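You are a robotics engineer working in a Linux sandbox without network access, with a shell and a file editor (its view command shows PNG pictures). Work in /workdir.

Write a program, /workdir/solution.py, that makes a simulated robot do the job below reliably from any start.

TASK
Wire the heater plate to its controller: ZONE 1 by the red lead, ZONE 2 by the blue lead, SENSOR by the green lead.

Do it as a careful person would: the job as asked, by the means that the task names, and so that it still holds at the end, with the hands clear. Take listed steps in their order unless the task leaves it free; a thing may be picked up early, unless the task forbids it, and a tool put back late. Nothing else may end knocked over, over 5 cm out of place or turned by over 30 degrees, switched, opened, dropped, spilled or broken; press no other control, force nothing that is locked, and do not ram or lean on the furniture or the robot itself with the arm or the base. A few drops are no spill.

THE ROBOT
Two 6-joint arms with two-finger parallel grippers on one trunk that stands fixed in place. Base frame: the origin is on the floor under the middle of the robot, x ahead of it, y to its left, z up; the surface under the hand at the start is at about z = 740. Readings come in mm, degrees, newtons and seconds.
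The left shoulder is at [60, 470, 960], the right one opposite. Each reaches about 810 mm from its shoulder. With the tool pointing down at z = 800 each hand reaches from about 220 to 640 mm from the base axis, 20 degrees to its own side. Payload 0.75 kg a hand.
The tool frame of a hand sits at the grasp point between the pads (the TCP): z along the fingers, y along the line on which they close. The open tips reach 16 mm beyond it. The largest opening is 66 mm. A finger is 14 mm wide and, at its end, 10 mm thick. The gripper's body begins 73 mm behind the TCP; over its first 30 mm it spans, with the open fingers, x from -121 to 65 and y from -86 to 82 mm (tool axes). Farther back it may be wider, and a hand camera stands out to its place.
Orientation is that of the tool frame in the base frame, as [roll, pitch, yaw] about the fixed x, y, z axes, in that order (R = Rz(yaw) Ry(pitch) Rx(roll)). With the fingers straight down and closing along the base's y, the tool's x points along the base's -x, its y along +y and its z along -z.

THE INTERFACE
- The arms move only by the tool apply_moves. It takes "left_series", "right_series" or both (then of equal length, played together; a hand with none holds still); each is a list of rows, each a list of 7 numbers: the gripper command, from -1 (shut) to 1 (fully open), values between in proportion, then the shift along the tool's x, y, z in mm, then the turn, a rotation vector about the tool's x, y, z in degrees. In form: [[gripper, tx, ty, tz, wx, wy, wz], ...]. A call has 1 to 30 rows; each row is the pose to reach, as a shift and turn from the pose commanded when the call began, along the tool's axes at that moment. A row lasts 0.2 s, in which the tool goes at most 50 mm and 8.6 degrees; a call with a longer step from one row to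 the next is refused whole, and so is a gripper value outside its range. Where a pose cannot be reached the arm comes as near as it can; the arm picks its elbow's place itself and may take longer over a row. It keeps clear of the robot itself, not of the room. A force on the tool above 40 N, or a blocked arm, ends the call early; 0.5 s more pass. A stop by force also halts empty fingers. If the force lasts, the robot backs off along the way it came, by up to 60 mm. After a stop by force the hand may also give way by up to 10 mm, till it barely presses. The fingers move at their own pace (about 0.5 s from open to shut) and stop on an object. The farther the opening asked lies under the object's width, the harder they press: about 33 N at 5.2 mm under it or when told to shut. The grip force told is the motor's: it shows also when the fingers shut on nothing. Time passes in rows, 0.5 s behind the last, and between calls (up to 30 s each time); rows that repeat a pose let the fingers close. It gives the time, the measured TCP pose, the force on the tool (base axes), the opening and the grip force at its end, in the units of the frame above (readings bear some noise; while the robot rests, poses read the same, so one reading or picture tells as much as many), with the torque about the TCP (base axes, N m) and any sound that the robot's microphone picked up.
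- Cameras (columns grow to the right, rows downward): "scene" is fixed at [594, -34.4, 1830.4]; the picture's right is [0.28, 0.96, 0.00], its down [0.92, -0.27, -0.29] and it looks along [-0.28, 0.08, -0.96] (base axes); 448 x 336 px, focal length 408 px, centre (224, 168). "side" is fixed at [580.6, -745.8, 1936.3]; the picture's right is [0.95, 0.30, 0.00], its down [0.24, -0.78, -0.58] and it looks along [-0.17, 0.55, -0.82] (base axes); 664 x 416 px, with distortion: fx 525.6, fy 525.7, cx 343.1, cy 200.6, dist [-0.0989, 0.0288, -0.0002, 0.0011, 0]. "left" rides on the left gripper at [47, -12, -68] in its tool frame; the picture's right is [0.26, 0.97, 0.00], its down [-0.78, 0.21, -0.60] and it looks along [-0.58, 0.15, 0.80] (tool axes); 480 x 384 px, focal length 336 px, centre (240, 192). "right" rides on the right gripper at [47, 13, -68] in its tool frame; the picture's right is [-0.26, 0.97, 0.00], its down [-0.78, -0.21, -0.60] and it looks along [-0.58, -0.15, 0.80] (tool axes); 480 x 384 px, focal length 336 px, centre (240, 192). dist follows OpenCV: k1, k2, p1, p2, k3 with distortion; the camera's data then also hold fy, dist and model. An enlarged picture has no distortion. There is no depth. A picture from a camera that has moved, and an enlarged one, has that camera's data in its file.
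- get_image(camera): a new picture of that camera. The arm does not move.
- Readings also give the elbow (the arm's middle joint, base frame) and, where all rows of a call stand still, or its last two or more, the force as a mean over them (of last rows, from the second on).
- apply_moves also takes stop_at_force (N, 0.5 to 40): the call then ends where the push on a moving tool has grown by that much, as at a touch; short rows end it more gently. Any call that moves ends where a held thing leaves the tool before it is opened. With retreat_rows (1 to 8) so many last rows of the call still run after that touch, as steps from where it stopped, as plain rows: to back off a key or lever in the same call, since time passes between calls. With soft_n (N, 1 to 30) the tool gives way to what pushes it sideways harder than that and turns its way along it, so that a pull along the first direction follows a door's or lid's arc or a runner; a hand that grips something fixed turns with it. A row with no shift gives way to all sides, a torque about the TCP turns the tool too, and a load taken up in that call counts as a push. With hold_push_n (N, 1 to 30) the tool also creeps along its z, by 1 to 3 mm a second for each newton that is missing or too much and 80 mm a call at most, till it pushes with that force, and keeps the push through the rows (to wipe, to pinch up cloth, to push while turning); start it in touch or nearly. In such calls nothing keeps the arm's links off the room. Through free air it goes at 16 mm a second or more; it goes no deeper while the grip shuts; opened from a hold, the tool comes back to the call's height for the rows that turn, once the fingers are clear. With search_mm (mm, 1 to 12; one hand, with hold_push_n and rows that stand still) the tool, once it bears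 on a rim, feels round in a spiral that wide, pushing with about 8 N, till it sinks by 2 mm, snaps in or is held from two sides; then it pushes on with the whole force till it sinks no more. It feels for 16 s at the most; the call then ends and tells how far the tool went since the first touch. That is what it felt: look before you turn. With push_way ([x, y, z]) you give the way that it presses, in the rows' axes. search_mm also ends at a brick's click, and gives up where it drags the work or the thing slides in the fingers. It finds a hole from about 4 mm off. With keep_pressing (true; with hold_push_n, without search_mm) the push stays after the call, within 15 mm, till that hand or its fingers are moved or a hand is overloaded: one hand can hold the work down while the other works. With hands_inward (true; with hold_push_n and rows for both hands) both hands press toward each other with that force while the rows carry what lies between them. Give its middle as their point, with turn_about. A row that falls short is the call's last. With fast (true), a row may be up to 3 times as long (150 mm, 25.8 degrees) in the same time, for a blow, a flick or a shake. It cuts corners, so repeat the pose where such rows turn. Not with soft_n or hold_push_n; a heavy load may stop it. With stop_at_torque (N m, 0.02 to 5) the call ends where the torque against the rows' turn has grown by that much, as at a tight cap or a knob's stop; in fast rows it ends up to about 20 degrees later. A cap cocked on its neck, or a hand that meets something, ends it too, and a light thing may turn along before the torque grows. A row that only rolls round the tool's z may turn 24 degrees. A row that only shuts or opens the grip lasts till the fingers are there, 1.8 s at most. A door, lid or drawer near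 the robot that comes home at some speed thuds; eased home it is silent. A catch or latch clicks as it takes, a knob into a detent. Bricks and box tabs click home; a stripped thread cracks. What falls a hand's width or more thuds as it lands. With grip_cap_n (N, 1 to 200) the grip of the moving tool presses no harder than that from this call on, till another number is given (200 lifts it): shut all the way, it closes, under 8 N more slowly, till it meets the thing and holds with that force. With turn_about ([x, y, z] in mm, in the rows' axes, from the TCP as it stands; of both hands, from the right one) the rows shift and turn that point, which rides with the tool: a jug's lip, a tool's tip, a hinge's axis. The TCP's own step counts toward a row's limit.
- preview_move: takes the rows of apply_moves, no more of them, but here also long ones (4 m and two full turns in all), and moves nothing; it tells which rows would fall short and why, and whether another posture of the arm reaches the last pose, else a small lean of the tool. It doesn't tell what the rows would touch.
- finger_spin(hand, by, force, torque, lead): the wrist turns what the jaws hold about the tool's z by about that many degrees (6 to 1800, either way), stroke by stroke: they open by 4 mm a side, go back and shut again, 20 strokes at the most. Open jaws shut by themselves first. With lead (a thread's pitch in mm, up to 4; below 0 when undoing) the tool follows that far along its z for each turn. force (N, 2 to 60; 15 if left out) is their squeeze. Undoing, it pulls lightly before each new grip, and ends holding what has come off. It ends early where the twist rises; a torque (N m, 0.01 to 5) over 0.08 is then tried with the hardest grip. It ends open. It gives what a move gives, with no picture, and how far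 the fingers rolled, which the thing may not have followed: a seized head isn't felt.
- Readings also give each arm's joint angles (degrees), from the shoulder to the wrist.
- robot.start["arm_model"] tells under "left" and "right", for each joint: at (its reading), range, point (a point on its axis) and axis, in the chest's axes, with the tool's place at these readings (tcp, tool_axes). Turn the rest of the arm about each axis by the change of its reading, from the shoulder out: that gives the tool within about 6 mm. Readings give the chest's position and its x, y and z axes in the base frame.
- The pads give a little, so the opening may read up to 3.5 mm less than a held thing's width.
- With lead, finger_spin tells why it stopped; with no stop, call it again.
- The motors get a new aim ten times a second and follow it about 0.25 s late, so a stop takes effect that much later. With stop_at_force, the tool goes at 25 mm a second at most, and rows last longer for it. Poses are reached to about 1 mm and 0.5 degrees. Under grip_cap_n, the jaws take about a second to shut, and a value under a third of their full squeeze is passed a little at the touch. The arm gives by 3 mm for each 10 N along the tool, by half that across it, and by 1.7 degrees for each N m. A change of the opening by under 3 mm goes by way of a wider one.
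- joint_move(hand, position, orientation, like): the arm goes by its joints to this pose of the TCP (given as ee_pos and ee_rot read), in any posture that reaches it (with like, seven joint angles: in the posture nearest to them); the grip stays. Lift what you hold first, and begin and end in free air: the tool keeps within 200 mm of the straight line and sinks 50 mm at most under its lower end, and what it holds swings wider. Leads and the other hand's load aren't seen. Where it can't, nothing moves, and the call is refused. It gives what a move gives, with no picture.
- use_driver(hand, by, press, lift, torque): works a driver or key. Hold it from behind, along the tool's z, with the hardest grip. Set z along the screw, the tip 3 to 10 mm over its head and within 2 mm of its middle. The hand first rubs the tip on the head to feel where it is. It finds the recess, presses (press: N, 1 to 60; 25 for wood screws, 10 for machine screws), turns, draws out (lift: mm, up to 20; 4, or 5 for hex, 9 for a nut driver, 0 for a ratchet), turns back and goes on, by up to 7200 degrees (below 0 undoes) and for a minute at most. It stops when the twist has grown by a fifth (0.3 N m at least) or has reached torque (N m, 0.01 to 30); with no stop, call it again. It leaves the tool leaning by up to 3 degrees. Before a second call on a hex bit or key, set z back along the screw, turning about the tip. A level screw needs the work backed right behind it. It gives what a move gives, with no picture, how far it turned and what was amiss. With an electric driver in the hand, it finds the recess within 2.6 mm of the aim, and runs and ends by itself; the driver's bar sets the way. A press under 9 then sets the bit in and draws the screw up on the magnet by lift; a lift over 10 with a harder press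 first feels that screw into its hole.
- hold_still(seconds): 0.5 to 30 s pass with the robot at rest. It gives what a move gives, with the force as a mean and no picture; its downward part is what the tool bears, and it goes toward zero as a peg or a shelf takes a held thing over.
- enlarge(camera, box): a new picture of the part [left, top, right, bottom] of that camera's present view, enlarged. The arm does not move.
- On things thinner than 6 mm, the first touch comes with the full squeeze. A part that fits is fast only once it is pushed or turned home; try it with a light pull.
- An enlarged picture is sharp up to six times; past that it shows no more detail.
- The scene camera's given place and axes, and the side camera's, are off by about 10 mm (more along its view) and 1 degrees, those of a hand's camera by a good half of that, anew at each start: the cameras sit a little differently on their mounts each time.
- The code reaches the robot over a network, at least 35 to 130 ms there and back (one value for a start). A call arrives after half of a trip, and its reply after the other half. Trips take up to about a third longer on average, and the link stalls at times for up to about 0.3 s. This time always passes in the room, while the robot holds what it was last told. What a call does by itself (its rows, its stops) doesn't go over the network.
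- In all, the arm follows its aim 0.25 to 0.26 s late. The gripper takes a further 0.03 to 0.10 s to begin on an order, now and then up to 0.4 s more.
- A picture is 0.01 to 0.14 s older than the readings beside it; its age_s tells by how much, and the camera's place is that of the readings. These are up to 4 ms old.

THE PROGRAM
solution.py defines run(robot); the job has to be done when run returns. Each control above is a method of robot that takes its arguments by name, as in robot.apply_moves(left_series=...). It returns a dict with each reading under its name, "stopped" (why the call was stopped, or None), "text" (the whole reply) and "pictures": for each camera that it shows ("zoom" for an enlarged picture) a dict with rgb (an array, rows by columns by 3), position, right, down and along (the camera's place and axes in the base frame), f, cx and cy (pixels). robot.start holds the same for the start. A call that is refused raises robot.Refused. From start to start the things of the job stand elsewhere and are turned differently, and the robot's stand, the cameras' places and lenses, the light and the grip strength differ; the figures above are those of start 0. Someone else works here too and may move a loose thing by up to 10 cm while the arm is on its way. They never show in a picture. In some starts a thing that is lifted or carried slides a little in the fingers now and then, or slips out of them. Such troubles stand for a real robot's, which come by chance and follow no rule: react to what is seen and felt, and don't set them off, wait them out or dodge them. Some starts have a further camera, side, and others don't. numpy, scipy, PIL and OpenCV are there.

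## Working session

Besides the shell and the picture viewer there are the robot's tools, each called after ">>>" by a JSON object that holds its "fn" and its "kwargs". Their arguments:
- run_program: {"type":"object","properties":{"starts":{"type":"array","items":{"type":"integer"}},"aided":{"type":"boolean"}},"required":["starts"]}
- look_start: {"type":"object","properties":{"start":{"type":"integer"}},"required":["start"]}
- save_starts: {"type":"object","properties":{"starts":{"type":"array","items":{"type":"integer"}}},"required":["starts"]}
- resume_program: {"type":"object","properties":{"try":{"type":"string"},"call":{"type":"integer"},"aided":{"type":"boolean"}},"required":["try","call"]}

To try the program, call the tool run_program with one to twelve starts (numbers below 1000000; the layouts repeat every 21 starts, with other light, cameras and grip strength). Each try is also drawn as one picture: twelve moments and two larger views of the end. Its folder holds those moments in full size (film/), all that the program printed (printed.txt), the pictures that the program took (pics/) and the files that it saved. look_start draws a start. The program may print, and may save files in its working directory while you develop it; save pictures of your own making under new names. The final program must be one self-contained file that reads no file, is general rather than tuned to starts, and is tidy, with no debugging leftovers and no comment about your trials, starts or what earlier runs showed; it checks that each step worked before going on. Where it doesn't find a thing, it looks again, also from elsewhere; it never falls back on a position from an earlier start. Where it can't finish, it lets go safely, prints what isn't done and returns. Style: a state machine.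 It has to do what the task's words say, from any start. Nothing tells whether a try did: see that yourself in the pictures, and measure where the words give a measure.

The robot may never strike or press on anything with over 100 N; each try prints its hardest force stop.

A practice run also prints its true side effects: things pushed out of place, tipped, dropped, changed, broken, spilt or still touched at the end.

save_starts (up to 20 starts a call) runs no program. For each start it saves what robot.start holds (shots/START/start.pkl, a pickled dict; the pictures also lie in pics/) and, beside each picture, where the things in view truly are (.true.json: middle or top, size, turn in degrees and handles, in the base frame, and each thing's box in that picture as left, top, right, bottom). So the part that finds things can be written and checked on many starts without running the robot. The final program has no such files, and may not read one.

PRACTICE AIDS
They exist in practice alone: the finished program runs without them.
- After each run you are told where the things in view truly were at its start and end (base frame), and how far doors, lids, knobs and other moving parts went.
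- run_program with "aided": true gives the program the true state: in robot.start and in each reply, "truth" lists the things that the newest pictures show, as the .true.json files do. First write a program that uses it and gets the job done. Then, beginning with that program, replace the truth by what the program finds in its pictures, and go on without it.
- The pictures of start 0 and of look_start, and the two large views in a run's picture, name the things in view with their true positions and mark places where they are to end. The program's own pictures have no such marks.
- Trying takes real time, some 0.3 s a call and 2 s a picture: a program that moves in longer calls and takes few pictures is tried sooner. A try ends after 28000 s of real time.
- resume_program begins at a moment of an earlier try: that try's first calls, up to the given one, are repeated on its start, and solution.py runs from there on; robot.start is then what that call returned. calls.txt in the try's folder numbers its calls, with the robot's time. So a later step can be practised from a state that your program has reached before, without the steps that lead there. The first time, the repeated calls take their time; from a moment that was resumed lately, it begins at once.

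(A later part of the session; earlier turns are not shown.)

```bash
cd /workdir/runs; ls 015_start2; cat 015_start2/printed.txt | cut -c1-300; cat > ../dev/lg.sh <<'EOF'
#!/bin/sh
# compact view of a log: lg.sh run [from-pattern]
cat /workdir/runs/$1*/log.txt | grep -v -E "^(CHOOSE|RELEASE|VERIFY)" | sed -E 's/ +/ /g; s/\[ /[/g; s/ err .*(off)/ \1/; s/ err .*$//; s/heater plate/H/; s/controller/C/; s/ True//' | cut -c1-150
EOF
chmod +x ../dev/lg.sh; ../dev/lg.sh 015_start2
```

```text
calls.txt
film
film.png
log.pkl
log.txt
pics
printed.txt
solution.py
pics 79 {'search': 1, 'hover': 12, 'grip': 8, 'push': 6, 'recover': 3, 'inspect': 1}
CALIBRATE 0s call 0
 mount [54. -12.4 -73.6] [0.3 0.3 -0.5] 0.97
 mount [47.7 9.6 -68.5] [0.1 -0.2 0.1] 0.97
SURVEY 11s call 2
 #0 face 202/205 [557.4 222.2 784.5] 5.9
 #1 face 220/222 [476.6 -62.2 784.5] 0.5
 #2 loose {'r': [(483, -312, -48)], 'b': [(380, -243, -51)], 'g': [(293, -211, -50)]}
 #3 loose {'r': [(489, -300, -48)], 'b': [(380, -243, -51)], 'g': [(298, -195, -51)]}
 mount [47.7 9.7 -68.4] [0. -0.1 0. ] 0.96
 #4 loose {'r': [(489, -300, -48), (463, 258, 52)], 'b': [(380, -243, -51)], 'g': [(298, -195, -51), (295, 358, 50)]}
 #5 loose {'r': [(489, -300, -48), (463, 258, 52)], 'b': [(380, -243, -51), (394, 327, 48)], 'g': [(298, -195, -51), (300, 358, 49)]}
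 mount [53.9 -12.4 -73.7] [-0. 0.1 -0. ] 1.0
PLAN 42s call 16 red H
HOVER 42s call 16 right [22 0 0 0] None
 #6 plug [476.2 -299.6 749.4] y-50.5 t-0.3 miss [-66.1 8.2 86.2] T[479. -290. 749.] y-47 t0
DESCEND 50s call 20
 #7 plug [478.5 -296. 752.1] y-50.7 t-0.1 miss [-6. -4.7 30.4] T[479. -290. 749.] y-47 t0
 #8 plug [478.2 -295.3 752.3] y-50.6 t0.0 miss [-0.2 4.7 16.2] T[479. -290. 749.] y-47 t0
 #9 plug [478.7 -295.6 752.9] y-50.7 t0.4 miss [0.7 -1.4 -0.2] T[479. -290. 749.] y-47 t0
GRIP 56s call 26
 width 17.4
 #10 held 17.4 [-0.7 -0.3 1. ] [0. -0.7 -0.6] q0.71 T[477. -292. 792.] y-48 t1
CARRY 58s call 29
 #11 held 17.4 [-0.9 -0.3 1.1] [0. -0.5 -0.7] q0.69 T[410. -133. 869.] y4 t0
 #11 face 128/146 [477. -58.4 784.5] 2.6
ALIGN 62s call 31 7 D426 [47.2 20.7 101.2 -15.4 39.1 57.8]
 #12 held 17.4 [-1. -0.2 1.3] [0. -0.6 -0.5] q0.71 T[429. -116. 781.] y4 t0
 #12 face 63/65 [477.1 -58.6 784.5] 2.3 off [-21.1 -0.3 -2.9]
 #13 held 17.4 [-1.1 -0.3 1.3] [0. -0.6 -0.6] q0.70 T[445. -115. 784.] y3 t0
 #13 face 43/50 [477.1 -58. 784.5] 2.7 off [-4.9 -0.5 0. ]
PUSH 68s call 35
 off [2. 0.4 1. ] F [-11.7 -9.4 5.4] 17.4 T[451. -114. 785.] y3 t0
 off [3.9 0.4 0.7] F [-12.6 -8.6 4.6] 17.4 T[454. -114. 785.] y3 t0
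 off [4.6 0.5 -0.4] F [-16. -11. 4.7] 17.4 T[455. -114. 785.] y3 t0
 off [5.7 0.6 0.3] F [-12.9 -4.2 6.7] 17.4 T[456. -114. 785.] y3 t0
 off [6.3 0.8 0.7] F [-21.5 -10.9 6.7] 17.4 T[456. -114. 785.] y4 t0
 off [8.7 0.5 0.8] F [-20.5 -9. 4.1] 17.4 T[458. -114. 785.] y4 t0
 heard snap 
 off [11. 0.2 0.1] F [-23.7 -10.2 4.9] 17.4 T[461. -114. 785.] y4 t1
 off [11.1 0.4 0.4] F [-5. -3.3 3.7] 17.4 T[461. -114. 785.] y4 t0
 #14 face 89/100 [477.2 -58.1 784.5] 2.7
 #14 socket red [-1.1 0.1 1.1] q0.67 T[461. -114. 785.] y4 t0
PLAN 78s call 46 red C
HOVER 78s call 46 left [22 0 0 0] None
 #15 plug [468.2 271.7 743.6] y10.5 t-0.6 miss [-62.2 -62.2 90.8] T[475. 270. 749.] y11 t0
PLAN 86s call 50 red C
HOVER 86s call 50 left [28 0 0 0] None
 #16 plug [474. 270.4 748.4] y11.9 t-0.2 miss [-71.5 5.6 74.4] T[475. 270. 749.] y11 t0
DESCEND 89s call 52
 #17 plug [472.6 269.4 749.8] y11.8 t0.4 miss [-9.7 -1.8 33.2] T[475. 270. 749.] y11 t0
 #18 plug [471.9 270.1 749.8] y11.8 t0.3 miss [1. 0. 12.5] T[475. 270. 749.] y11 t0
 #19 plug [472.2 269.7 750.6] y11.9 t0.2 miss [-0.9 -1.3 0.2] T[475. 270. 749.] y11 t0
GRIP 94s call 58
 width 16.3
 #20 held 16.3 [0.7 0.3 -0.4] [0. 0.5 0.2] q0.73 T[473. 269. 792.] y11 t-1
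CARRY 97s call 61
 #21 held 16.3 [1.7 0.5 -0.7] [0. 0.2 0.3] q0.78 T[488. 281. 860.] y5 t-1
 #21 face 118/120 [557.9 219.7 784.5] 4.2
ALIGN 99s call 63 0 D394 [30.3 17.1 110.4 -28.7 31.6 59.3]
 #22 held 16.3 [1.2 0.3 -0.2] [-0. -1.8 0. ] q0.77 T[508. 278. 787.] y4 t2
 #22 face 54/56 [557.8 220. 784.5] 4.4 off [-19.3 -2.4 3.6]
 #23 held 16.3 [1.5 0.4 -0.2] [-0. -2.1 0.1] q0.73 T[522. 280. 785.] y4 t0
 #23 face 55/59 [557.7 220.3 784.5] 4.6 off [-4.9 -0.4 -0.4]
PUSH 105s call 67
 off [2. 0.3 -0.1] F [-12.9 7.6 4.4] 16.3 T[529. 282. 785.] y4 t0
 off [4.9 0.6 -0.4] F [-14.2 7.2 6. ] 16.3 T[531. 282. 785.] y5 t0
 off [6.4 0.3 -0.2] F [-18.1 8.8 6.9] 16.3 T[532. 282. 785.] y5 t0
 off [7.2 0.4 -0. ] F [-20.6 9.4 8.4] 16.3 T[533. 282. 785.] y5 t0
 off [9.5 0.3 0.5] F [-21.3 8.3 6.6] 16.3 T[535. 282. 785.] y5 t-1
 heard snap 
 off [11.2 0.4 0.4] F [-20.6 8.1 5.1] 16.3 T[537. 282. 785.] y5 t-1
 off [11. 0.6 -0.3] F [4.9 -3. 1.3] 16.3 T[538. 282. 785.] y5 t-1
 #24 face 82/85 [557.7 220.4 784.5] 4.6
 #24 socket red [-0.5 0.1 -0. ] q0.76 T[538. 283. 785.] y5 t-1
PLAN 113s call 77 blue H
HOVER 113s call 77 right [34 0 0 0] None
 #25 plug [379.4 -243. 747.2] y-51.8 t-0.4 miss [-87.6 2.5 67.4] T[377. -223. 749.] y-50 t0
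DESCEND 122s call 81
 #26 plug [377.1 -235.4 749.5] y-51.5 t1.3 miss [-4.5 -2.8 28.8] T[377. -223. 749.] y-50 t0
 #27 plug [378. -235.9 750.4] y-51.6 t1.5 miss [-3.3 3.5 13.9] T[377. -223. 749.] y-50 t0
 #28 plug [378.3 -235.4 750.7] y-51.8 t1.0 miss [3. -0.7 -0.8] T[377. -223. 749.] y-50 t0
GRIP 127s call 87
 width 17.2
 #29 held 17.2 [-2.7 -0.5 1.1] [-0. 0.2 -0.3] q0.54 T[372. -229. 792.] y-51 t1
CARRY 130s call 90
 #30 held 17.2 [-5.3 -0.2 2. ] [-0. 0.9 -0.4] q0.54 T[405. -11. 856.] y5 t0
 #30 face 144/166 [477.1 -58. 784.5] 2.8
ALIGN 134s call 92 21 D457 [57.4 31.4 93.2 -41.4 24.2 96.6]
 #31 held 17.2 [-5.4 -0.1 2.2] [-0. 0.7 -0.4] q0.52 T[421. 8. 782.] y4 t1
 #31 face 49/55 [477.2 -58.4 784.5] 2.5 off [-20.8 0.7 -2.1]
 #32 held 17.2 [-3.7 -0.3 1.7] [-0. 2.8 -1.1] q0.52 T[437. 7. 784.] y4 t0
 #32 face 42/46 [477.1 -57.8 784.5] 3.0 off [-2.9 -2.3 -1.8]
 #33 held 17.2 [-3.8 -0.4 1.7] [-0. 3. -1.4] q0.48 T[434. 10. 784.] y6 t3
 #33 face 37/45 [477.1 -57.7 784.5] 3.0 off [-4.6 1.7 -0.1]
 #34 held 17.2 [-3. -0.5 1.4] [-0. 3.2 -1.3] q0.48 T[433. 8. 784.] y5 t3
 #34 face 41/50 [477.1 -57.8 784.5] 2.9 off [-5. -0.1 -0.8]
PUSH 144s call 100
 off [2.5 -0.5 0.3] F [-7.3 -8.9 4.5] 17.2 T[441. 9. 785.] y5 t3
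 off [4.4 -0.2 -1.3] F [-8.6 -11.1 3.9] 17.2 T[443. 9. 784.] y5 t3
 off [6.3 -0.1 -0.7] F [-11.7 -12.1 5.1] 17.2 T[444. 9. 784.] y5 t3
 off [7.6 0.5 -1.4] F [-11.5 -9.6 4.8] 17.2 T[446. 9. 784.] y5 t2
 off [9.2 0.5 -0.8] F [-16.4 -15.2 8.4] 17.2 T[448. 9. 784.] y5 t3
 off [9.7 0.5 -1.3] F [-19.5 -14.5 8.4] 17.2 T[448. 9. 784.] y5 t2
 off [11.6 0.2 -1.4] F [-17.3 -12.5 7.1] 17.2 T[450. 10. 784.] y5 t3
 off [12.6 0.6 -1.1] F [-22.2 -14.7 6.5] 17.2 T[451. 10. 784.] y5 t3
 heard snap 
 off [13.2 0.2 -1.1] F [-26.6 -14.8 9.9] 17.2 T[451. 10. 784.] y5 t2
 off [12.8 -0.2 -1.6] F [1.8 1.1 0.2] 17.2 T[451. 10. 784.] y5 t2
 #35 face 103/114 [477.1 -57.9 784.5] 2.9
 #35 socket blue [-1.7 -0.1 -0. ] q0.61 T[451. 10. 784.] y5 t2
PLAN 156s call 113 blue C
HOVER 156s call 113 left [28 0 0 0] None
 #36 plug [393.6 358. 735.6] y-2.2 t-0.5 miss [-49. -98.4 87.5] T[399. 351. 749.] y0 t0
PLAN 165s call 117 blue C
HOVER 165s call 117 left [22 16 0 0] None
 #37 plug [399.2 349.8 743.6] y-0.3 t-0.0 miss [-63.3 -5.4 75.5] T[399. 351. 749.] y0 t0
DESCEND 168s call 119
 #38 plug [395.7 350.4 745.8] y-0.1 t0.2 miss [-4.5 -4.8 33.8] T[399. 351. 749.] y0 t0
 #39 plug [396.9 350.5 745.7] y0.3 t0.8 miss [0.4 -1.1 13.1] T[399. 351. 749.] y0 t0
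 #40 plug [398.6 351.5 745.3] y1.0 t-0.0 miss [-2.5 -2. 1.1] T[399. 351. 749.] y0 t0
GRIP 172s call 125
 width 16.7
 #41 held 16.7 [-0.1 0.7 -0.1] [-0. -0.5 0.7] q0.56 T[398. 350. 793.] y16 t0
CARRY 175s call 128
 #42 held 16.7 [-2. 0.3 1.1] [0. 0.1 0.5] q0.60 T[492. 227. 866.] y6 t-2
 #42 face 111/128 [557.7 220.5 784.5] 4.7
ALIGN 178s call 130 -7 D436 [31.5 21.7 99.8 -9.1 36.9 45.3]
 #43 held 16.5 [-1.2 0.5 0.7] [-0. -0.3 0.4] q0.53 T[512. 218. 784.] y5 t-1
 #43 face 62/62 [557.7 220.6 784.5] 4.8 off [-19.1 0.2 -0.6]
 #44 held 16.5 [-1.6 0.3 0.9] [-0. -0.1 0.4] q0.49 T[527. 219. 784.] y5 t-1
 #44 face 74/79 [557.6 220.9 784.5] 5.0 off [-4.3 -0.3 -0.6]
PUSH 184s call 134
 off [3.2 0.3 0.4] F [-15.1 8.7 4.6] 16.5 T[534. 220. 785.] y5 t0
 off [5.7 0.5 0.4] F [-16.1 10.3 5.3] 16.5 T[537. 220. 785.] y5 t0
 off [7.1 0.5 -0.3] F [-20.9 13.4 8.3] 16.5 T[538. 220. 785.] y5 t-1
 off [7.7 0.6 0.2] F [-19.7 10.7 9.1] 16.5 T[539. 220. 785.] y5 t-1
 off [9.7 0. 0.2] F [-21.3 9.2 8.5] 16.5 T[541. 220. 785.] y5 t-1
 heard snap 
 off [11.8 0.3 -0.5] F [-24.5 10.7 6.5] 16.5 T[543. 221. 785.] y5 t0
 off [12.1 0.3 -0.1] F [-7.5 5.8 3.3] 16.5 T[543. 221. 785.] y5 t-1
 #45 face 99/111 [557.6 220.9 784.5] 5.0
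 #45 socket blue [-0.2 -0. 0.4] q0.72 T[543. 221. 785.] y5 t0
PLAN 192s call 144 green C
HOVER 192s call 144 left [22 0 0 0] None
 #46 plug [273.1 353.3 739.4] y50.8 t-0.3 miss [-53.3 -18.9 94. ] T[285. 353. 749.] y50 t0
DESCEND 197s call 147
 #47 plug [276.2 351.2 744.5] y51.3 t-1.3 miss [-10.3 2.1 29.9] T[285. 353. 749.] y50 t0
 #48 plug [276.9 351.3 745.6] y51.4 t-1.4 miss [-1.4 -1.6 12.4] T[285. 353. 749.] y50 t0
 #49 plug [277.1 352.1 746. ] y51.4 t-1.6 miss [0.4 -0.5 -0.1] T[285. 353. 749.] y50 t0
GRIP 201s call 153
 width 17.4
 #50 held 17.4 [0.1 0.3 0.5] [0. -0.5 -0.8] q0.74 T[285. 355. 797.] y50 t1
CARRY 204s call 156
 #51 held 17.2 [-0.6 0.1 1.2] [0. -1.4 -0.6] q0.73 T[495. 173. 858.] y5 t-1
 #51 face 61/70 [557.6 220.8 784.5] 4.9
ALIGN 209s call 158 -14 D453 [35.1 25.7 95.5 -4.8 33.3 48.7]
 #52 held 17.2 [-0.4 0.2 1. ] [0. -1.4 -0.5] q0.74 T[517. 155. 783.] y5 t-1
 #52 face 35/37 [557.6 220.9 784.5] 5.0 off [-20.8 -1.9 -1.5]
 #53 held 17.2 [-0.7 0.2 1.3] [0. -1.5 -0.4] q0.71 T[532. 157. 785.] y5 t-1
 #53 face 35/36 [557.6 221. 784.5] 5.1 off [-5.2 -0.8 0.1]
PUSH 215s call 162
 off [2.4 -0.3 1.2] F [-15.4 11.4 4.2] 17.2 T[539. 158. 785.] y5 t-1
 off [4.8 -0.1 0.8] F [-17.3 11.8 5.8] 17.2 T[542. 158. 785.] y5 t-1
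 off [5.5 -0.2 0.3] F [-19.9 13.3 7. ] 17.2 T[543. 158. 785.] y5 t-1
 off [6.5 -0.4 0.7] F [-18.9 10. 7.1] 17.2 T[543. 158. 785.] y5 t-1
 off [7.8 -0.3 1.2] F [-26.2 14.4 7. ] 17.2 T[544. 158. 785.] y5 t-1
 heard snap 
 off [10.4 -0.5 0.6] F [-23.1 12.2 4.6] 17.2 T[547. 159. 785.] y5 t-1
 off [11. -0.8 1.2] F [-2.5 1.9 2.5] 17.2 T[548. 159. 785.] y5 t-1
 #54 face 70/72 [557.6 221. 784.5] 5.1
 #54 socket green [-0.9 -0.3 0.5] q0.72 T[548. 159. 785.] y5 t-1
PLAN 223s call 172 green H
HOVER 223s call 172 right [22 0 0 0] None
 #55 plug [293.6 -213.7 745.3] y-31.6 t0.7 miss [-72.8 46. 83.2] T[294. -203. 749.] y-31 t0
PLAN 232s call 176 green H
HOVER 232s call 176 right [22 0 0 0] None
 #56 plug [297.3 -211.7 744. ] y-32.2 t-0.3 miss [-63.6 -5.7 78.1] T[294. -203. 749.] y-31 t0
DESCEND 234s call 178
 #57 plug [295.3 -208.4 748.6] y-32.4 t0.3 miss [-4.7 -0.5 34.9] T[294. -203. 749.] y-31 t0
 #58 plug [296.1 -208.4 749.3] y-32.6 t0.3 miss [-1.2 4.6 14.3] T[294. -203. 749.] y-31 t0
 #59 plug [295.9 -208.8 749. ] y-32.4 t0.6 miss [-0.6 -0.4 0. ] T[294. -203. 749.] y-31 t0
GRIP 238s call 184
 width 16.6
 #60 held False 3.6 [0.6 0. 0.1] [0.2 -0.3 0.3] q0.81 T[294. -234. 749.] y-49 t1
RECOVER 241s call 187 green H
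 heard None stopped in row 1 (right hand): the held thing left the tool; the commanded pose is now the
 !! Stopped stopped in row 1 (right hand): the held thing left the tool; the commanded pose is now the measured one
RECOVER 242s call 188 green H
 width 0.0
PLAN 247s call 191 green H
HOVER 247s call 191 right [22 0 0 0] None
 #61 plug [297.2 -248.4 743.4] y-51.7 t1.7 miss [-84.8 0.8 88.1] T[293. -236. 749.] y-50 t2
PLAN 250s call 194 green H
HOVER 250s call 194 right [16 0 0 0] None
 #62 plug [292.4 -243.7 744.3] y-51.5 t2.0 miss [-46.2 3.9 90. ] T[293. -236. 749.] y-50 t2
DESCEND 252s call 196
 #63 plug [292.6 -241.3 749.3] y-52.0 t1.9 miss [-3.4 -4.5 29.8] T[293. -236. 749.] y-50 t2
 #64 plug [292.9 -240.9 749.7] y-51.8 t2.7 miss [-0.7 3.2 13.2] T[293. -236. 749.] y-50 t2
 #65 plug [293.5 -240.6 750.3] y-51.4 t2.6 miss [-1.1 0.4 0.3] T[293. -236. 749.] y-50 t2
GRIP 256s call 202
 width 16.5
 #66 held 16.4 [1.6 -0.5 -0.4] [0. -0.7 -0.4] q0.68 T[293. -237. 794.] y-50 t3
CARRY 259s call 205
 heard thud stopped in row 8 (right hand): the held thing left the tool; the commanded pose is now the
 !! Stopped stopped in row 8 (right hand): the held thing left the tool; the commanded pose is now the measured one
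RECOVER 261s call 206 green H
 width 0.0
SEARCH 265s call 209 green H
 #67 loose {'r': [], 'b': [], 'g': [(286, -270, -63)]}
PLAN 269s call 212 green H
HOVER 269s call 212 right [28 -16 0 0] None
 #68 plug [286.3 -284.4 746.5] y-64.5 t2.2 miss [-87.7 22.5 79.7] T[291. -272. 749.] y-62 t2
DESCEND 277s call 215
 #69 plug [287.2 -277.9 750.1] y-64.5 t2.9 miss [-5. -0.7 29.8] T[291. -272. 749.] y-62 t2
 #70 plug [288. -277.3 750.9] y-64.7 t3.1 miss [1.3 -0.8 12.1] T[291. -272. 749.] y-62 t2
 #71 plug [288.1 -277.6 751.4] y-64.4 t2.9 miss [-3.5 4. 0.8] T[291. -272. 749.] y-62 t2
GRIP 281s call 221
 width 16.4
 #72 held 16.4 [5.4 -0.6 -0.3] [0. -0.7 -1. ] q0.56 T[293. -273. 795.] y-79 t3
CARRY 284s call 224
 #73 held 16.4 [4.2 -0.6 0.2] [0. -0.3 -1.1] q0.73 T[412. -79. 864.] y4 t1
 #73 face 127/136 [477.2 -58.3 784.5] 2.6
ALIGN 289s call 226 14 D429 [52.1 23.7 100.4 -25.2 29.4 73.6]
 #74 held 16.4 [4.2 -0.6 0.6] [0. -0.9 -1.1] q0.73 T[423. -55. 782.] y4 t0
 #74 face 58/58 [477.2 -58.5 784.5] 2.5 off [-22.1 -1.1 -2.5]
 #75 held 16.4 [3.9 -0.5 0.7] [0. -0.9 -0.9] q0.69 T[440. -54. 785.] y4 t0
 #75 face 85/89 [477.2 -58.1 784.5] 2.8 off [-5.3 -0.8 0.2]
PUSH 295s call 230
 off [2.2 -0.3 0.3] F [-9.9 -11.3 4.8] 16.6 T[447. -53. 785.] y3 t0
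 off [3.7 0.3 0.4] F [-13.6 -13. 6.6] 16.6 T[449. -52. 785.] y3 t0
 off [5. 0.3 0.6] F [-14.4 -11.5 6.4] 16.6 T[451. -52. 785.] y3 t0
 off [6.6 0.1 0.5] F [-16.9 -13.2 6.5] 16.6 T[452. -52. 785.] y4 t0
 off [7.4 -0.1 0.4] F [-22.4 -15.9 6.8] 16.6 T[453. -52. 785.] y3 t0
 off [9.2 -0.2 0.4] F [-18.1 -9.8 6.3] 16.6 T[454. -52. 785.] y4 t0
 heard snap 
 off [11.5 0.4 -0. ] F [-23.8 -14.1 7.5] 16.6 T[457. -52. 785.] y4 t0
 off [11.9 -0.4 0.4] F [4. 3.9 1.8] 16.6 T[457. -52. 785.] y4 t0
 #76 face 113/115 [477.2 -58.1 784.5] 2.7
 #76 socket green [-0.4 0. 0.6] q0.66 T[457. -52. 785.] y4 t0
INSPECT 304s call 241
 #77 face 94/96 [477.2 -57.9 784.5] 2.9
 #77 socket red [-0.7 0.3 0.8] q0.85 T[461. -114. 785.] y4 t0
 #77 socket blue False None q0.24 T[452. 10. 784.] y5 t2
 #77 socket green [-0.6 0.1 0.8] q0.78 T[457. -52. 785.] y4 t0
 #78 face 110/112 [477.2 -57.8 784.5] 3.0
 #78 socket blue [-1.6 0.1 0.2] q0.69 T[452. 10. 784.] y5 t2
 #79 face 110/117 [557.6 221.4 784.5] 5.3
 #79 socket red [0.1 0.5 -0.1] q0.79 T[538. 282. 785.] y5 t0
 #79 socket blue [0.5 0.1 -0.1] q0.84 T[543. 221. 785.] y5 t0
 #79 socket green [0.4 -0.2 -0.5] q0.53 T[548. 159. 785.] y5 t0
FINISH 318s call 250
```

View /workdir/runs/015_start2/film.png

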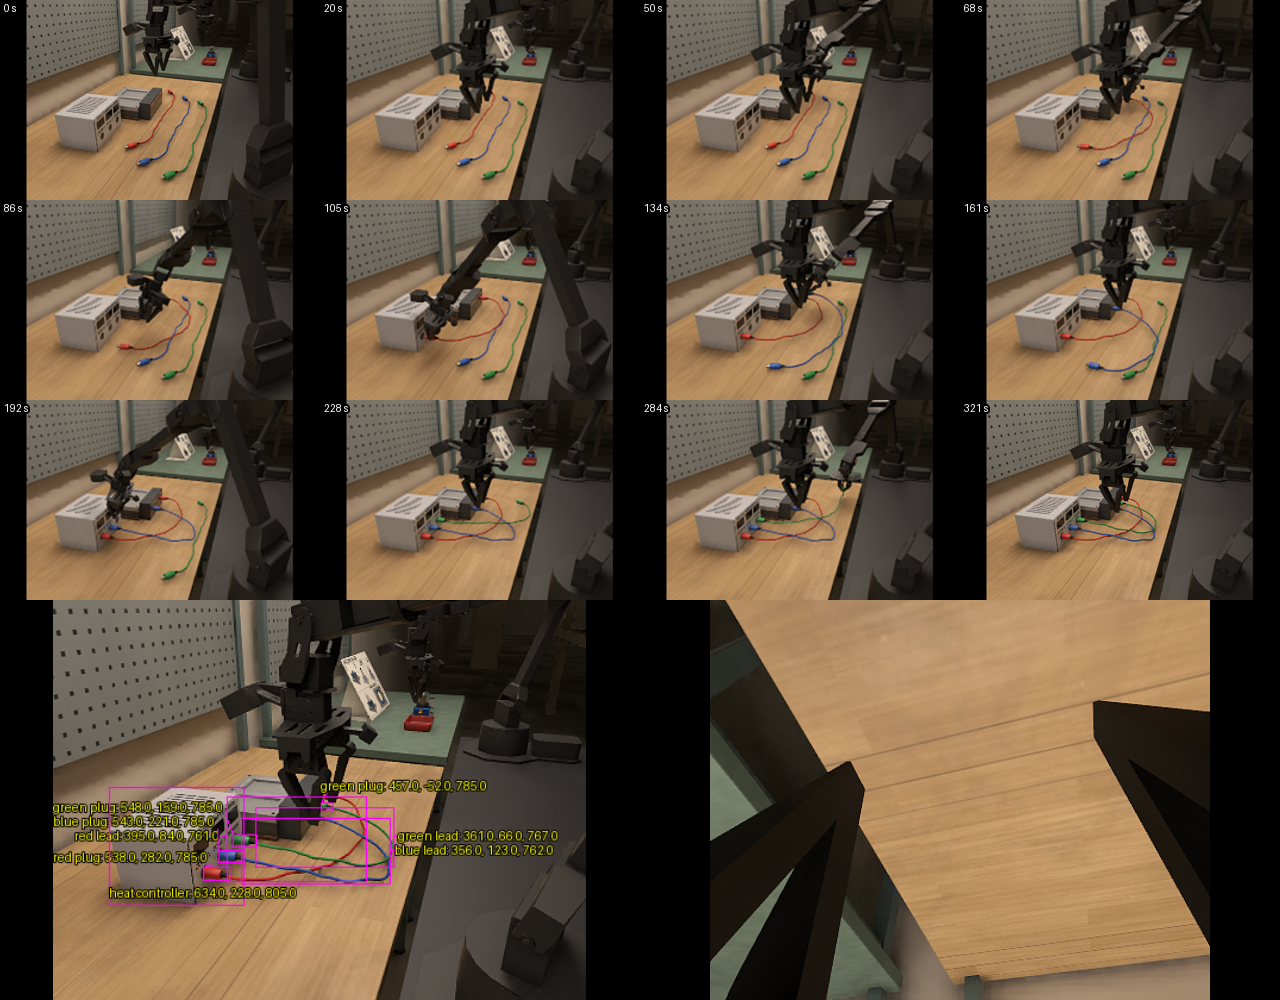

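```bash
cd /workdir/dev && ls && wc -l *.py && cat build.sh lg.sh && cat main.py
```

```text
arm.py
arm0.py
build.sh
dbg.py
ex1.py
ex2.py
ex3.py
ex4.py
ex5.py
ex6.py
ex7.py
ex8.py
exlib.py
face.py
fing.py
fing2.py
geo.py
hand.py
kin.py
lay.pkl
lay.py
lg.sh
m_left_0.png
m_right_0.png
m_scene_0.png
m_scene_12.png
main.py
mont.py
pics.py
plan.py
plug.py
rect.py
show.py
t1.py
t10.py
t11.py
t12.py
t13.py
t14.py
t15.py
t16.py
t17.py
t18.py
t19.py
t2.py
t20.py
t3.py
t4.py
t5.py
t6.py
t7.py
t8.py
t9.py
tl.py
v.png
world.py
   146 arm.py
   108 arm0.py
    89 dbg.py
    18 ex1.py
    21 ex2.py
    20 ex3.py
    74 ex4.py
    22 ex5.py
    13 ex6.py
    20 ex7.py
    19 ex8.py
    40 exlib.py
   177 face.py
    21 fing.py
    75 fing2.py
   201 geo.py
    52 hand.py
    53 kin.py
    23 lay.py
   400 main.py
    19 mont.py
     8 pics.py
   178 plan.py
   129 plug.py
    44 rect.py
    16 show.py
    16 t1.py
     9 t10.py
    14 t11.py
    21 t12.py
    17 t13.py
    27 t14.py
     8 t15.py
    23 t16.py
    13 t17.py
    10 t18.py
    16 t19.py
    50 t2.py
    20 t20.py
     7 t3.py
    21 t4.py
    18 t5.py
    18 t6.py
    10 t7.py
    13 t8.py
    12 t9.py
    22 tl.py
    74 world.py
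  2425 total
cd /workdir/dev; cat geo.py hand.py plug.py face.py kin.py arm.py world.py plan.py main.py "$@" > ../solution.py; python3 -c "import ast;ast.parse(open('../solution.py').read())"
#!/bin/sh
# compact view of a log: lg.sh run [from-pattern]
cat /workdir/runs/$1*/log.txt | grep -v -E "^(CHOOSE|RELEASE|VERIFY)" | sed -E 's/ +/ /g; s/\[ /[/g; s/ err .*(off)/ \1/; s/ err .*$//; s/heater plate/H/; s/controller/C/; s/ True//' | cut -c1-150


LEADS = {"red": "ZONE 1", "blue": "ZONE 2", "green": "SENSOR"}
# Places from which a hand looks at its side of the table: x, y, z and tilt.
LOOKOUTS = ((320, 360, 1090, -20), (280, 120, 1090, -20), (400, 250, 1050, -10), (330, 500, 1050, -20),
            (260, 220, 1050, -30), (480, 380, 1030, -10), (330, 80, 1020, -10))
HELD_WIDTH = (15.0, 20.0)
HOME_GAP = 3.0
MOST_ATTEMPTS = 8


class Job:
    """One end of one lead on its way to its socket."""

    def __init__(self, colour, device, plug=None, in_socket=False):
        self.colour, self.device, self.plug, self.in_socket = colour, device, plug, in_socket
        self.arm = self.grasp = self.spot = self.held = None
        self.roll = self.plans = self.pushes = 0
        self.failed = []

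    @property
    def socket(self):
        return self.device.socket(self.colour)

    def tool_at(self, depth, above=0):
        """The tool's pose with the pin that deep in the socket."""
        return self.socket @ rolled(self.roll) @ Pose(p=(depth - PIN_LENGTH, 0, above)) @ self.held.inv()

    def offset(self):
        """Where the held plug's pin tip is, seen from the socket."""
        return (self.socket.inv() @ self.arm.tool @ self.held)((PIN_LENGTH, 0, 0))

    def well_held(self):
        slip = self.grasp.hold @ self.held
        return abs(slip.p[0]) < 8 and slip.p[2] > -5.5 and angle_between(slip, Pose()) < 12


class Wiring:
    """The state machine: each state is a method that returns the next one."""

    def __init__(self, robot):
        self.link = Link(robot)
        self.arms = [Arm(self.link, "left"), Arm(self.link, "right")]
        self.devices = [Device("controller", FaceModel(False, -42, 84), (150, 200, 130)),
                        Device("heater plate", FaceModel(True, -44.2, 36), (220, 230, 84))]
        self.belief = Belief(self.arms, self.devices)
        self.loose = {colour: [] for colour in LEADS}
        self.attempts = collections.Counter()
        self.job = self.working = None

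    def run(self):
        state, stops = self.calibrate, 0
        while state:
            try:
                state = state()
            except (Stopped, self.link.robot.Refused):
                stops += 1
                state = self.recover if stops < 30 else None
        for device, colour in itertools.product(self.devices, LEADS):
            if colour not in device.seated:
                print(f"Not done: the {colour} lead isn't in {LEADS[colour]} of the {device.name}.")

    # Moving and looking

    def travel(self, arm, goal, **options):
        if self.working not in (None, arm):
            self.park(self.working)
        self.working = arm
        arm.move(*route(arm, self.devices, goal), **options)

    def park(self, arm):
        arm.move(*route(arm, self.devices, Pose(POINTING_DOWN, (300, 380 * arm.side, 1000))), pace=45)
        self.working = None

    def let_go(self, arm):
        arm.set_opening(PICK_OPENING - 4)
        above = arm.tool.moved(20 * UP)
        arm.move(above, above.moved(30 * UP) @ Pose(p=(10, 0, -20)), pace=15)

    def look_down(self, arm, x, y, z, tilt):
        arm.set_opening(FULL_OPENING)
        self.travel(arm, Pose(leaning(tilt), (x, y * arm.side, z)), pace=45)
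        return arm.look()

    def arms_for(self, device):
        return sorted(self.arms, key=lambda arm: arm.side * (50 - device.pose.p[1]))

    def lying_plugs(self, view, colour):
        def lies_free(plug):
            ray = unit(plug((-16, 0, 0)) - view.pose.p)
            seated = [np.linalg.norm(np.cross(ray, d.socket(colour)((-16, 0, 0)) - view.pose.p)) < 35
                      for d in self.devices if colour in d.seated]
            return (not any(seated) and -30 < plug.p[2] - TABLE_Z < 55 and 150 < plug.p[0] < 800
                    and min(d.gap([plug((-16, 0, 0))]) for d in self.devices) > -15)

        return [unrolled(plug, UP) for plug in find_plugs(view, colour) if lies_free(plug)]

    def note_plugs(self, view):
        for colour in LEADS:
            for plug in self.lying_plugs(view, colour):
                self.remember(colour, level((*view.on_level(view.project(plug.p), LYING_Z)[:2], LYING_Z), plug.yaw))

    def remember(self, colour, plug):
        self.forget(colour, plug)
        self.loose[colour].append(plug)

    def forget(self, colour, plug):
        self.loose[colour] = [other for other in self.loose[colour] if distance(other, plug) > 130]

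    def see_plug(self, within):
        """Looks at the job's plug again; False if it isn't within that distance of where it was."""
        job = self.job
        view = job.arm.look()
        plugs = []
        if job.in_socket or within < 30:
            plug = track_plug(view, job.colour, job.plug, variances(5, 5, 5, 3, 3, 5))
            plugs = [unrolled(plug, UP)] if plug else []
        if not plugs and not job.in_socket:
            plugs = self.lying_plugs(view, job.colour)
        near = [plug for plug in plugs if distance(plug, job.plug) < within]
        if near:
            job.plug = min(near, key=lambda plug: distance(plug, job.plug))
        return bool(near)

    def see_held(self, view):
        """Measures how the plug sits in the fingers; False if it isn't there."""
        job, tool = self.job, self.job.arm.tool
        if not HELD_WIDTH[0] < job.arm.opening < HELD_WIDTH[1]:
            return False
        bare = copy.copy(view)
        bare.hidden = np.zeros_like(view.hidden)
        plug = track_plug(bare, job.colour, tool @ job.held, variances(4, 4, 4, 4, 4, 4))
        if plug:
            held = tool.inv() @ plug
            job.held = unrolled(held, np.cross(held.R[:, 0], (0, 1, 0)) * np.sign(held.R[1, 1]))
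        return bool(plug)

    def see_face(self, arm, device, view):
        if self.belief.observe(arm, device, view):
            return True
        seen = find_face(view, device.model)
        if seen is None or read_labels(view, device.model, seen, list(LEADS.values())) is None:
            return False
        self.belief.place(device, seen)
        return self.belief.observe(arm, device, view, seen)

    def see_socket(self, view, device, colour):
        """Notes whether the plug is home; returns its pose if it only hangs in the socket."""
        socket = device.socket(colour)
        plug = track_plug(view, colour, socket, variances(5, 2, 2, 3, 3, 3))
        device.seated.discard(colour)
        if plug is None or np.linalg.norm(socket.inv()(plug.p)[1:]) > 8:
            return None
        if socket.inv()(plug.p)[0] < -HOME_GAP:
            return unrolled(plug, UP)
        device.seated.add(colour)
        return None

    def read_face(self, arm, device):
        for swing, lookout in zip(itertools.cycle((0, 20, -20)), LOOKOUTS):
            tool = device.pose and viewpoint(arm, self.devices, device, swing)
            if tool:
                self.travel(arm, tool, pace=40)
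            view = arm.look() if tool else self.look_down(arm, *lookout[:2], 1020, 10)
            seen = find_face(view, device.model)
            if seen is None:
                device.pose = None
                continue
            self.belief.place(device, seen)
            places = read_labels(view, device.model, seen, list(LEADS.values()))
            if tool and places is not None and self.belief.observe(arm, device, view, seen):
                device.sockets = dict(zip(LEADS, places))
                return True
        return False

    def begin(self, colour, device, plug, in_socket=False):
        self.attempts[colour, device] += 1
        self.job = Job(colour, device, plug, in_socket)
        return self.plan

    # States

    def calibrate(self):
        """Finds each camera's place on its hand, and roughly the face that lies before it."""
        for arm, device in zip(self.arms, self.devices):
            arm.calibrate()
            seen = find_face(arm.view_of(arm.open_pictures[0]), device.model)
            if seen:
                self.belief.place(device, seen)
        for arm in self.arms:
            self.park(arm)
        return self.survey

    def survey(self):
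        """Reads the labels of each face from near by, then looks over the table."""
        for arms, device in zip((self.arms, self.arms[::-1]), self.devices):
            if not device.sockets and not any(self.read_face(arm, device) for arm in arms):
                print(f"The {device.name} wasn't found.")
                return self.finish
        for arm in self.arms[::-1]:
            for lookout in LOOKOUTS[1::-1]:
                view = self.look_down(arm, *lookout)
                arm.open_pictures.append(view.picture)
                self.note_plugs(view)
            arm.calibrate()
        return self.choose

    def choose(self):
        """Takes the leads in their order; of each, first the end that leaves the other one slack."""
        for colour in LEADS:
            ends = [d for d in self.devices if colour not in d.seated and self.attempts[colour, d] < MOST_ATTEMPTS]
            if not ends:
                continue
            plugs = sorted(self.loose[colour], key=lambda plug: -plug.p[1])
            if not plugs:
                self.job = Job(colour, ends[0])
                return self.search
            if len(ends) == 2 and len(plugs) > 1:
                left, right = sorted(ends, key=lambda d: -d.pose.p[1])
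                ways = ((left, plugs[0], plugs[-1]), (right, plugs[-1], plugs[0]))
                device, plug, _ = min(ways, key=lambda way: distance(way[0].socket(colour), way[2]))
            else:
                device, plug = min(itertools.product(ends, plugs), key=lambda way: distance(way[0].socket(colour), way[1]))
            return self.begin(colour, device, plug)
        return self.inspect

    def search(self):
        job = self.job
        for arm in self.arms_for(job.device):
            for lookout in LOOKOUTS:
                self.note_plugs(self.look_down(arm, *lookout))
                if self.loose[job.colour]:
                    return self.choose
        self.attempts[job.colour, job.device] += MOST_ATTEMPTS // 2
        return self.inspect

    def plan(self):
        """Picks arm and grasp, and a spot for a new grasp if no single one serves both ends of the way."""
        job = self.job
        job.plans += 1
        options = plug_in_options(self.arms, self.devices, job.socket)
        others = [plug for plugs in self.loose.values() for plug in plugs if distance(plug, job.plug) > 30]
        choice = options and (plan_direct(options, self.devices, job.plug, job.failed)
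                              or plan_relay(self.arms, options, self.devices, job.plug, job.failed, others))
        if not choice or job.plans > 6:
            self.forget(job.colour, job.plug)
            return self.choose
        job.arm, job.grasp, job.spot = (*choice, None)[:3]
        return self.hover

    def hover(self):
        job, planned = self.job, self.job.plug
        job.arm.set_opening(PICK_OPENING)
        self.travel(job.arm, job.grasp.at(job.plug) @ HOVER)
        if not self.see_plug(200):
            self.forget(job.colour, job.plug)
            return self.choose
        if distance(planned, job.plug) > 30 or angle_between(planned, job.plug) > 15:
            return self.plan
        return self.descend

    def descend(self):
        job, arm = self.job, self.job.arm
        for back, rise in ((Pose(p=(0, 0, -25)), 12), (Pose(), 13)):
            arm.move((job.grasp.at(job.plug) @ back).moved(rise * UP), pace=15)
            if not self.see_plug(25):
                return self.plan
        for rise in (8, 12, 12):
            goal = job.grasp.at(job.plug)
            arm.move(goal.moved(rise * UP), goal, pace=4)
            self.see_plug(10)
            miss = job.plug.R.T @ (arm.tool.p - job.grasp.at(job.plug).p)
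            if np.all(np.abs(miss) < (4, 4.5, 3)):
                return self.grip
        job.failed.append((arm, job.grasp))
        self.let_go(arm)
        return self.plan

    def grip(self):
        job, arm = self.job, self.job.arm
        job.held = job.grasp.settled(arm.tool.inv() @ job.plug)
        arm.set_opening(0)
        self.remember(job.colour, job.plug)
        if not HELD_WIDTH[0] < arm.opening < HELD_WIDTH[1]:
            return self.recover
        arm.move(arm.tool.moved(-35 * job.socket.R[:, 0] if job.in_socket else 45 * UP), pace=12)
        job.in_socket = False
        if not self.see_held(arm.look()):
            return self.recover
        self.forget(job.colour, job.plug)
        return self.carry if job.well_held() and not job.spot else self.set_down

    def set_down(self):
        """Lays the plug on the table, to take it anew."""
        job, arm = self.job, self.job.arm
        others = [plug for plugs in self.loose.values() for plug in plugs]
        spot = job.spot or spot_near(arm, self.devices, job.held, others)
        goal = spot @ job.held.inv()
        goal = goal.moved(max(TABLE_Z - goal(np.array(FINGER_TIP))[:, 2].min(), 0) * UP)
        self.travel(arm, goal.moved(40 * UP), pace=20)
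        arm.move(goal.moved(2 * UP), pace=6)
        self.let_go(arm)
        self.remember(job.colour, spot)
        return self.begin(job.colour, job.device, spot) if self.attempts[job.colour, job.device] < MOST_ATTEMPTS else self.choose

    def carry(self):
        job, arm = self.job, self.job.arm
        job.roll = best_roll(arm, self.devices, job.held.inv(), job.socket)[1]
        self.travel(arm, job.tool_at(-36, np.interp(job.grasp.tilt, (25, 45), (85, 55))), pace=20)
        view = arm.look()
        if not self.see_held(view):
            return self.recover
        self.see_face(arm, job.device, view)
        return self.align

    def align(self):
        job, arm = self.job, self.job.arm
        for depth in (-20, -5, -5, -5, -5)[min(job.pushes, 1):]:
            if not job.well_held():
                return self.set_down
            arm.move(job.tool_at(depth), pace=15, way=job.socket.R[:, 0])
            view = arm.look()
            if not self.see_held(view):
                return self.recover
            seen = self.belief.observe(arm, job.device, view)
            if depth > -10 and seen and np.linalg.norm(job.offset()[1:]) < 1.0:
                break
        return self.push

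    def push(self):
        """Goes in along the socket's axis, and bears on with more and more force where the plug resists."""
        job, arm = self.job, self.job.arm
        job.pushes += 1
        self.link.heard = ""
        with contextlib.suppress(Stopped):
            for wanted in range(3, 34, 3):
                depth = min(wanted, max(job.offset()[0], 0) + 3.5)
                arm.press(job.tool_at(depth), 1.3 * (wanted - depth) * job.socket.R[:, 0])
                if "snap" in self.link.heard or (wanted >= 9 and job.offset()[0] < 1.5):
                    break
        arm.relax()
        if "snap" in self.link.heard or job.offset()[0] > PIN_LENGTH - 1.5:
            return self.release
        arm.move(arm.tool.moved(-(job.offset()[0] + 14) * job.socket.R[:, 0]), pace=5)
        if not self.see_held(arm.look()):
            return self.recover
        return self.align if job.pushes < 4 else self.set_down

    def release(self):
        self.let_go(self.job.arm)
        return self.verify

    def verify(self):
        job = self.job
        job.pushes = 0
        view = job.arm.look()
        self.belief.observe(job.arm, job.device, view)
        hanging = self.see_socket(view, job.device, job.colour)
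        if hanging and self.attempts[job.colour, job.device] < MOST_ATTEMPTS:
            return self.begin(job.colour, job.device, hanging, in_socket=True)
        return self.choose

    def recover(self):
        if self.working:
            self.working.relax()
            self.let_go(self.working)
        if self.job and (self.job.pushes or self.job.in_socket):
            return self.verify
        return self.choose if all(d.sockets for d in self.devices) else self.survey

    def inspect(self):
        """Looks at all sockets once more, and takes up again what isn't home."""
        for device in sorted(self.devices, key=lambda d: self.arms_for(d)[0] is not self.working):
            arm = self.arms_for(device)[0]
            arm.set_opening(FULL_OPENING)
            hanging = {}
            for swing in (0, 20, -20):
                tool = viewpoint(arm, self.devices, device, swing)
                if tool is None:
                    continue
                self.travel(arm, tool, pace=40)
                view = arm.look()
                if self.see_face(arm, device, view):
                    hanging = {c: self.see_socket(view, device, c) for c in LEADS if not hanging or c not in device.seated}
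                    if len(device.seated) == len(LEADS):
                        break
            for colour, plug in hanging.items():
                if plug and self.attempts[colour, device] < MOST_ATTEMPTS:
                    return self.begin(colour, device, plug, in_socket=True)
        undone = [end for end in itertools.product(LEADS, self.devices) if end[0] not in end[1].seated]
        return self.choose if any(self.attempts[end] < MOST_ATTEMPTS for end in undone) else self.finish

    def finish(self):
        if self.working:
            self.park(self.working)
        return None


def run(robot):
    Wiring(robot).run()
```

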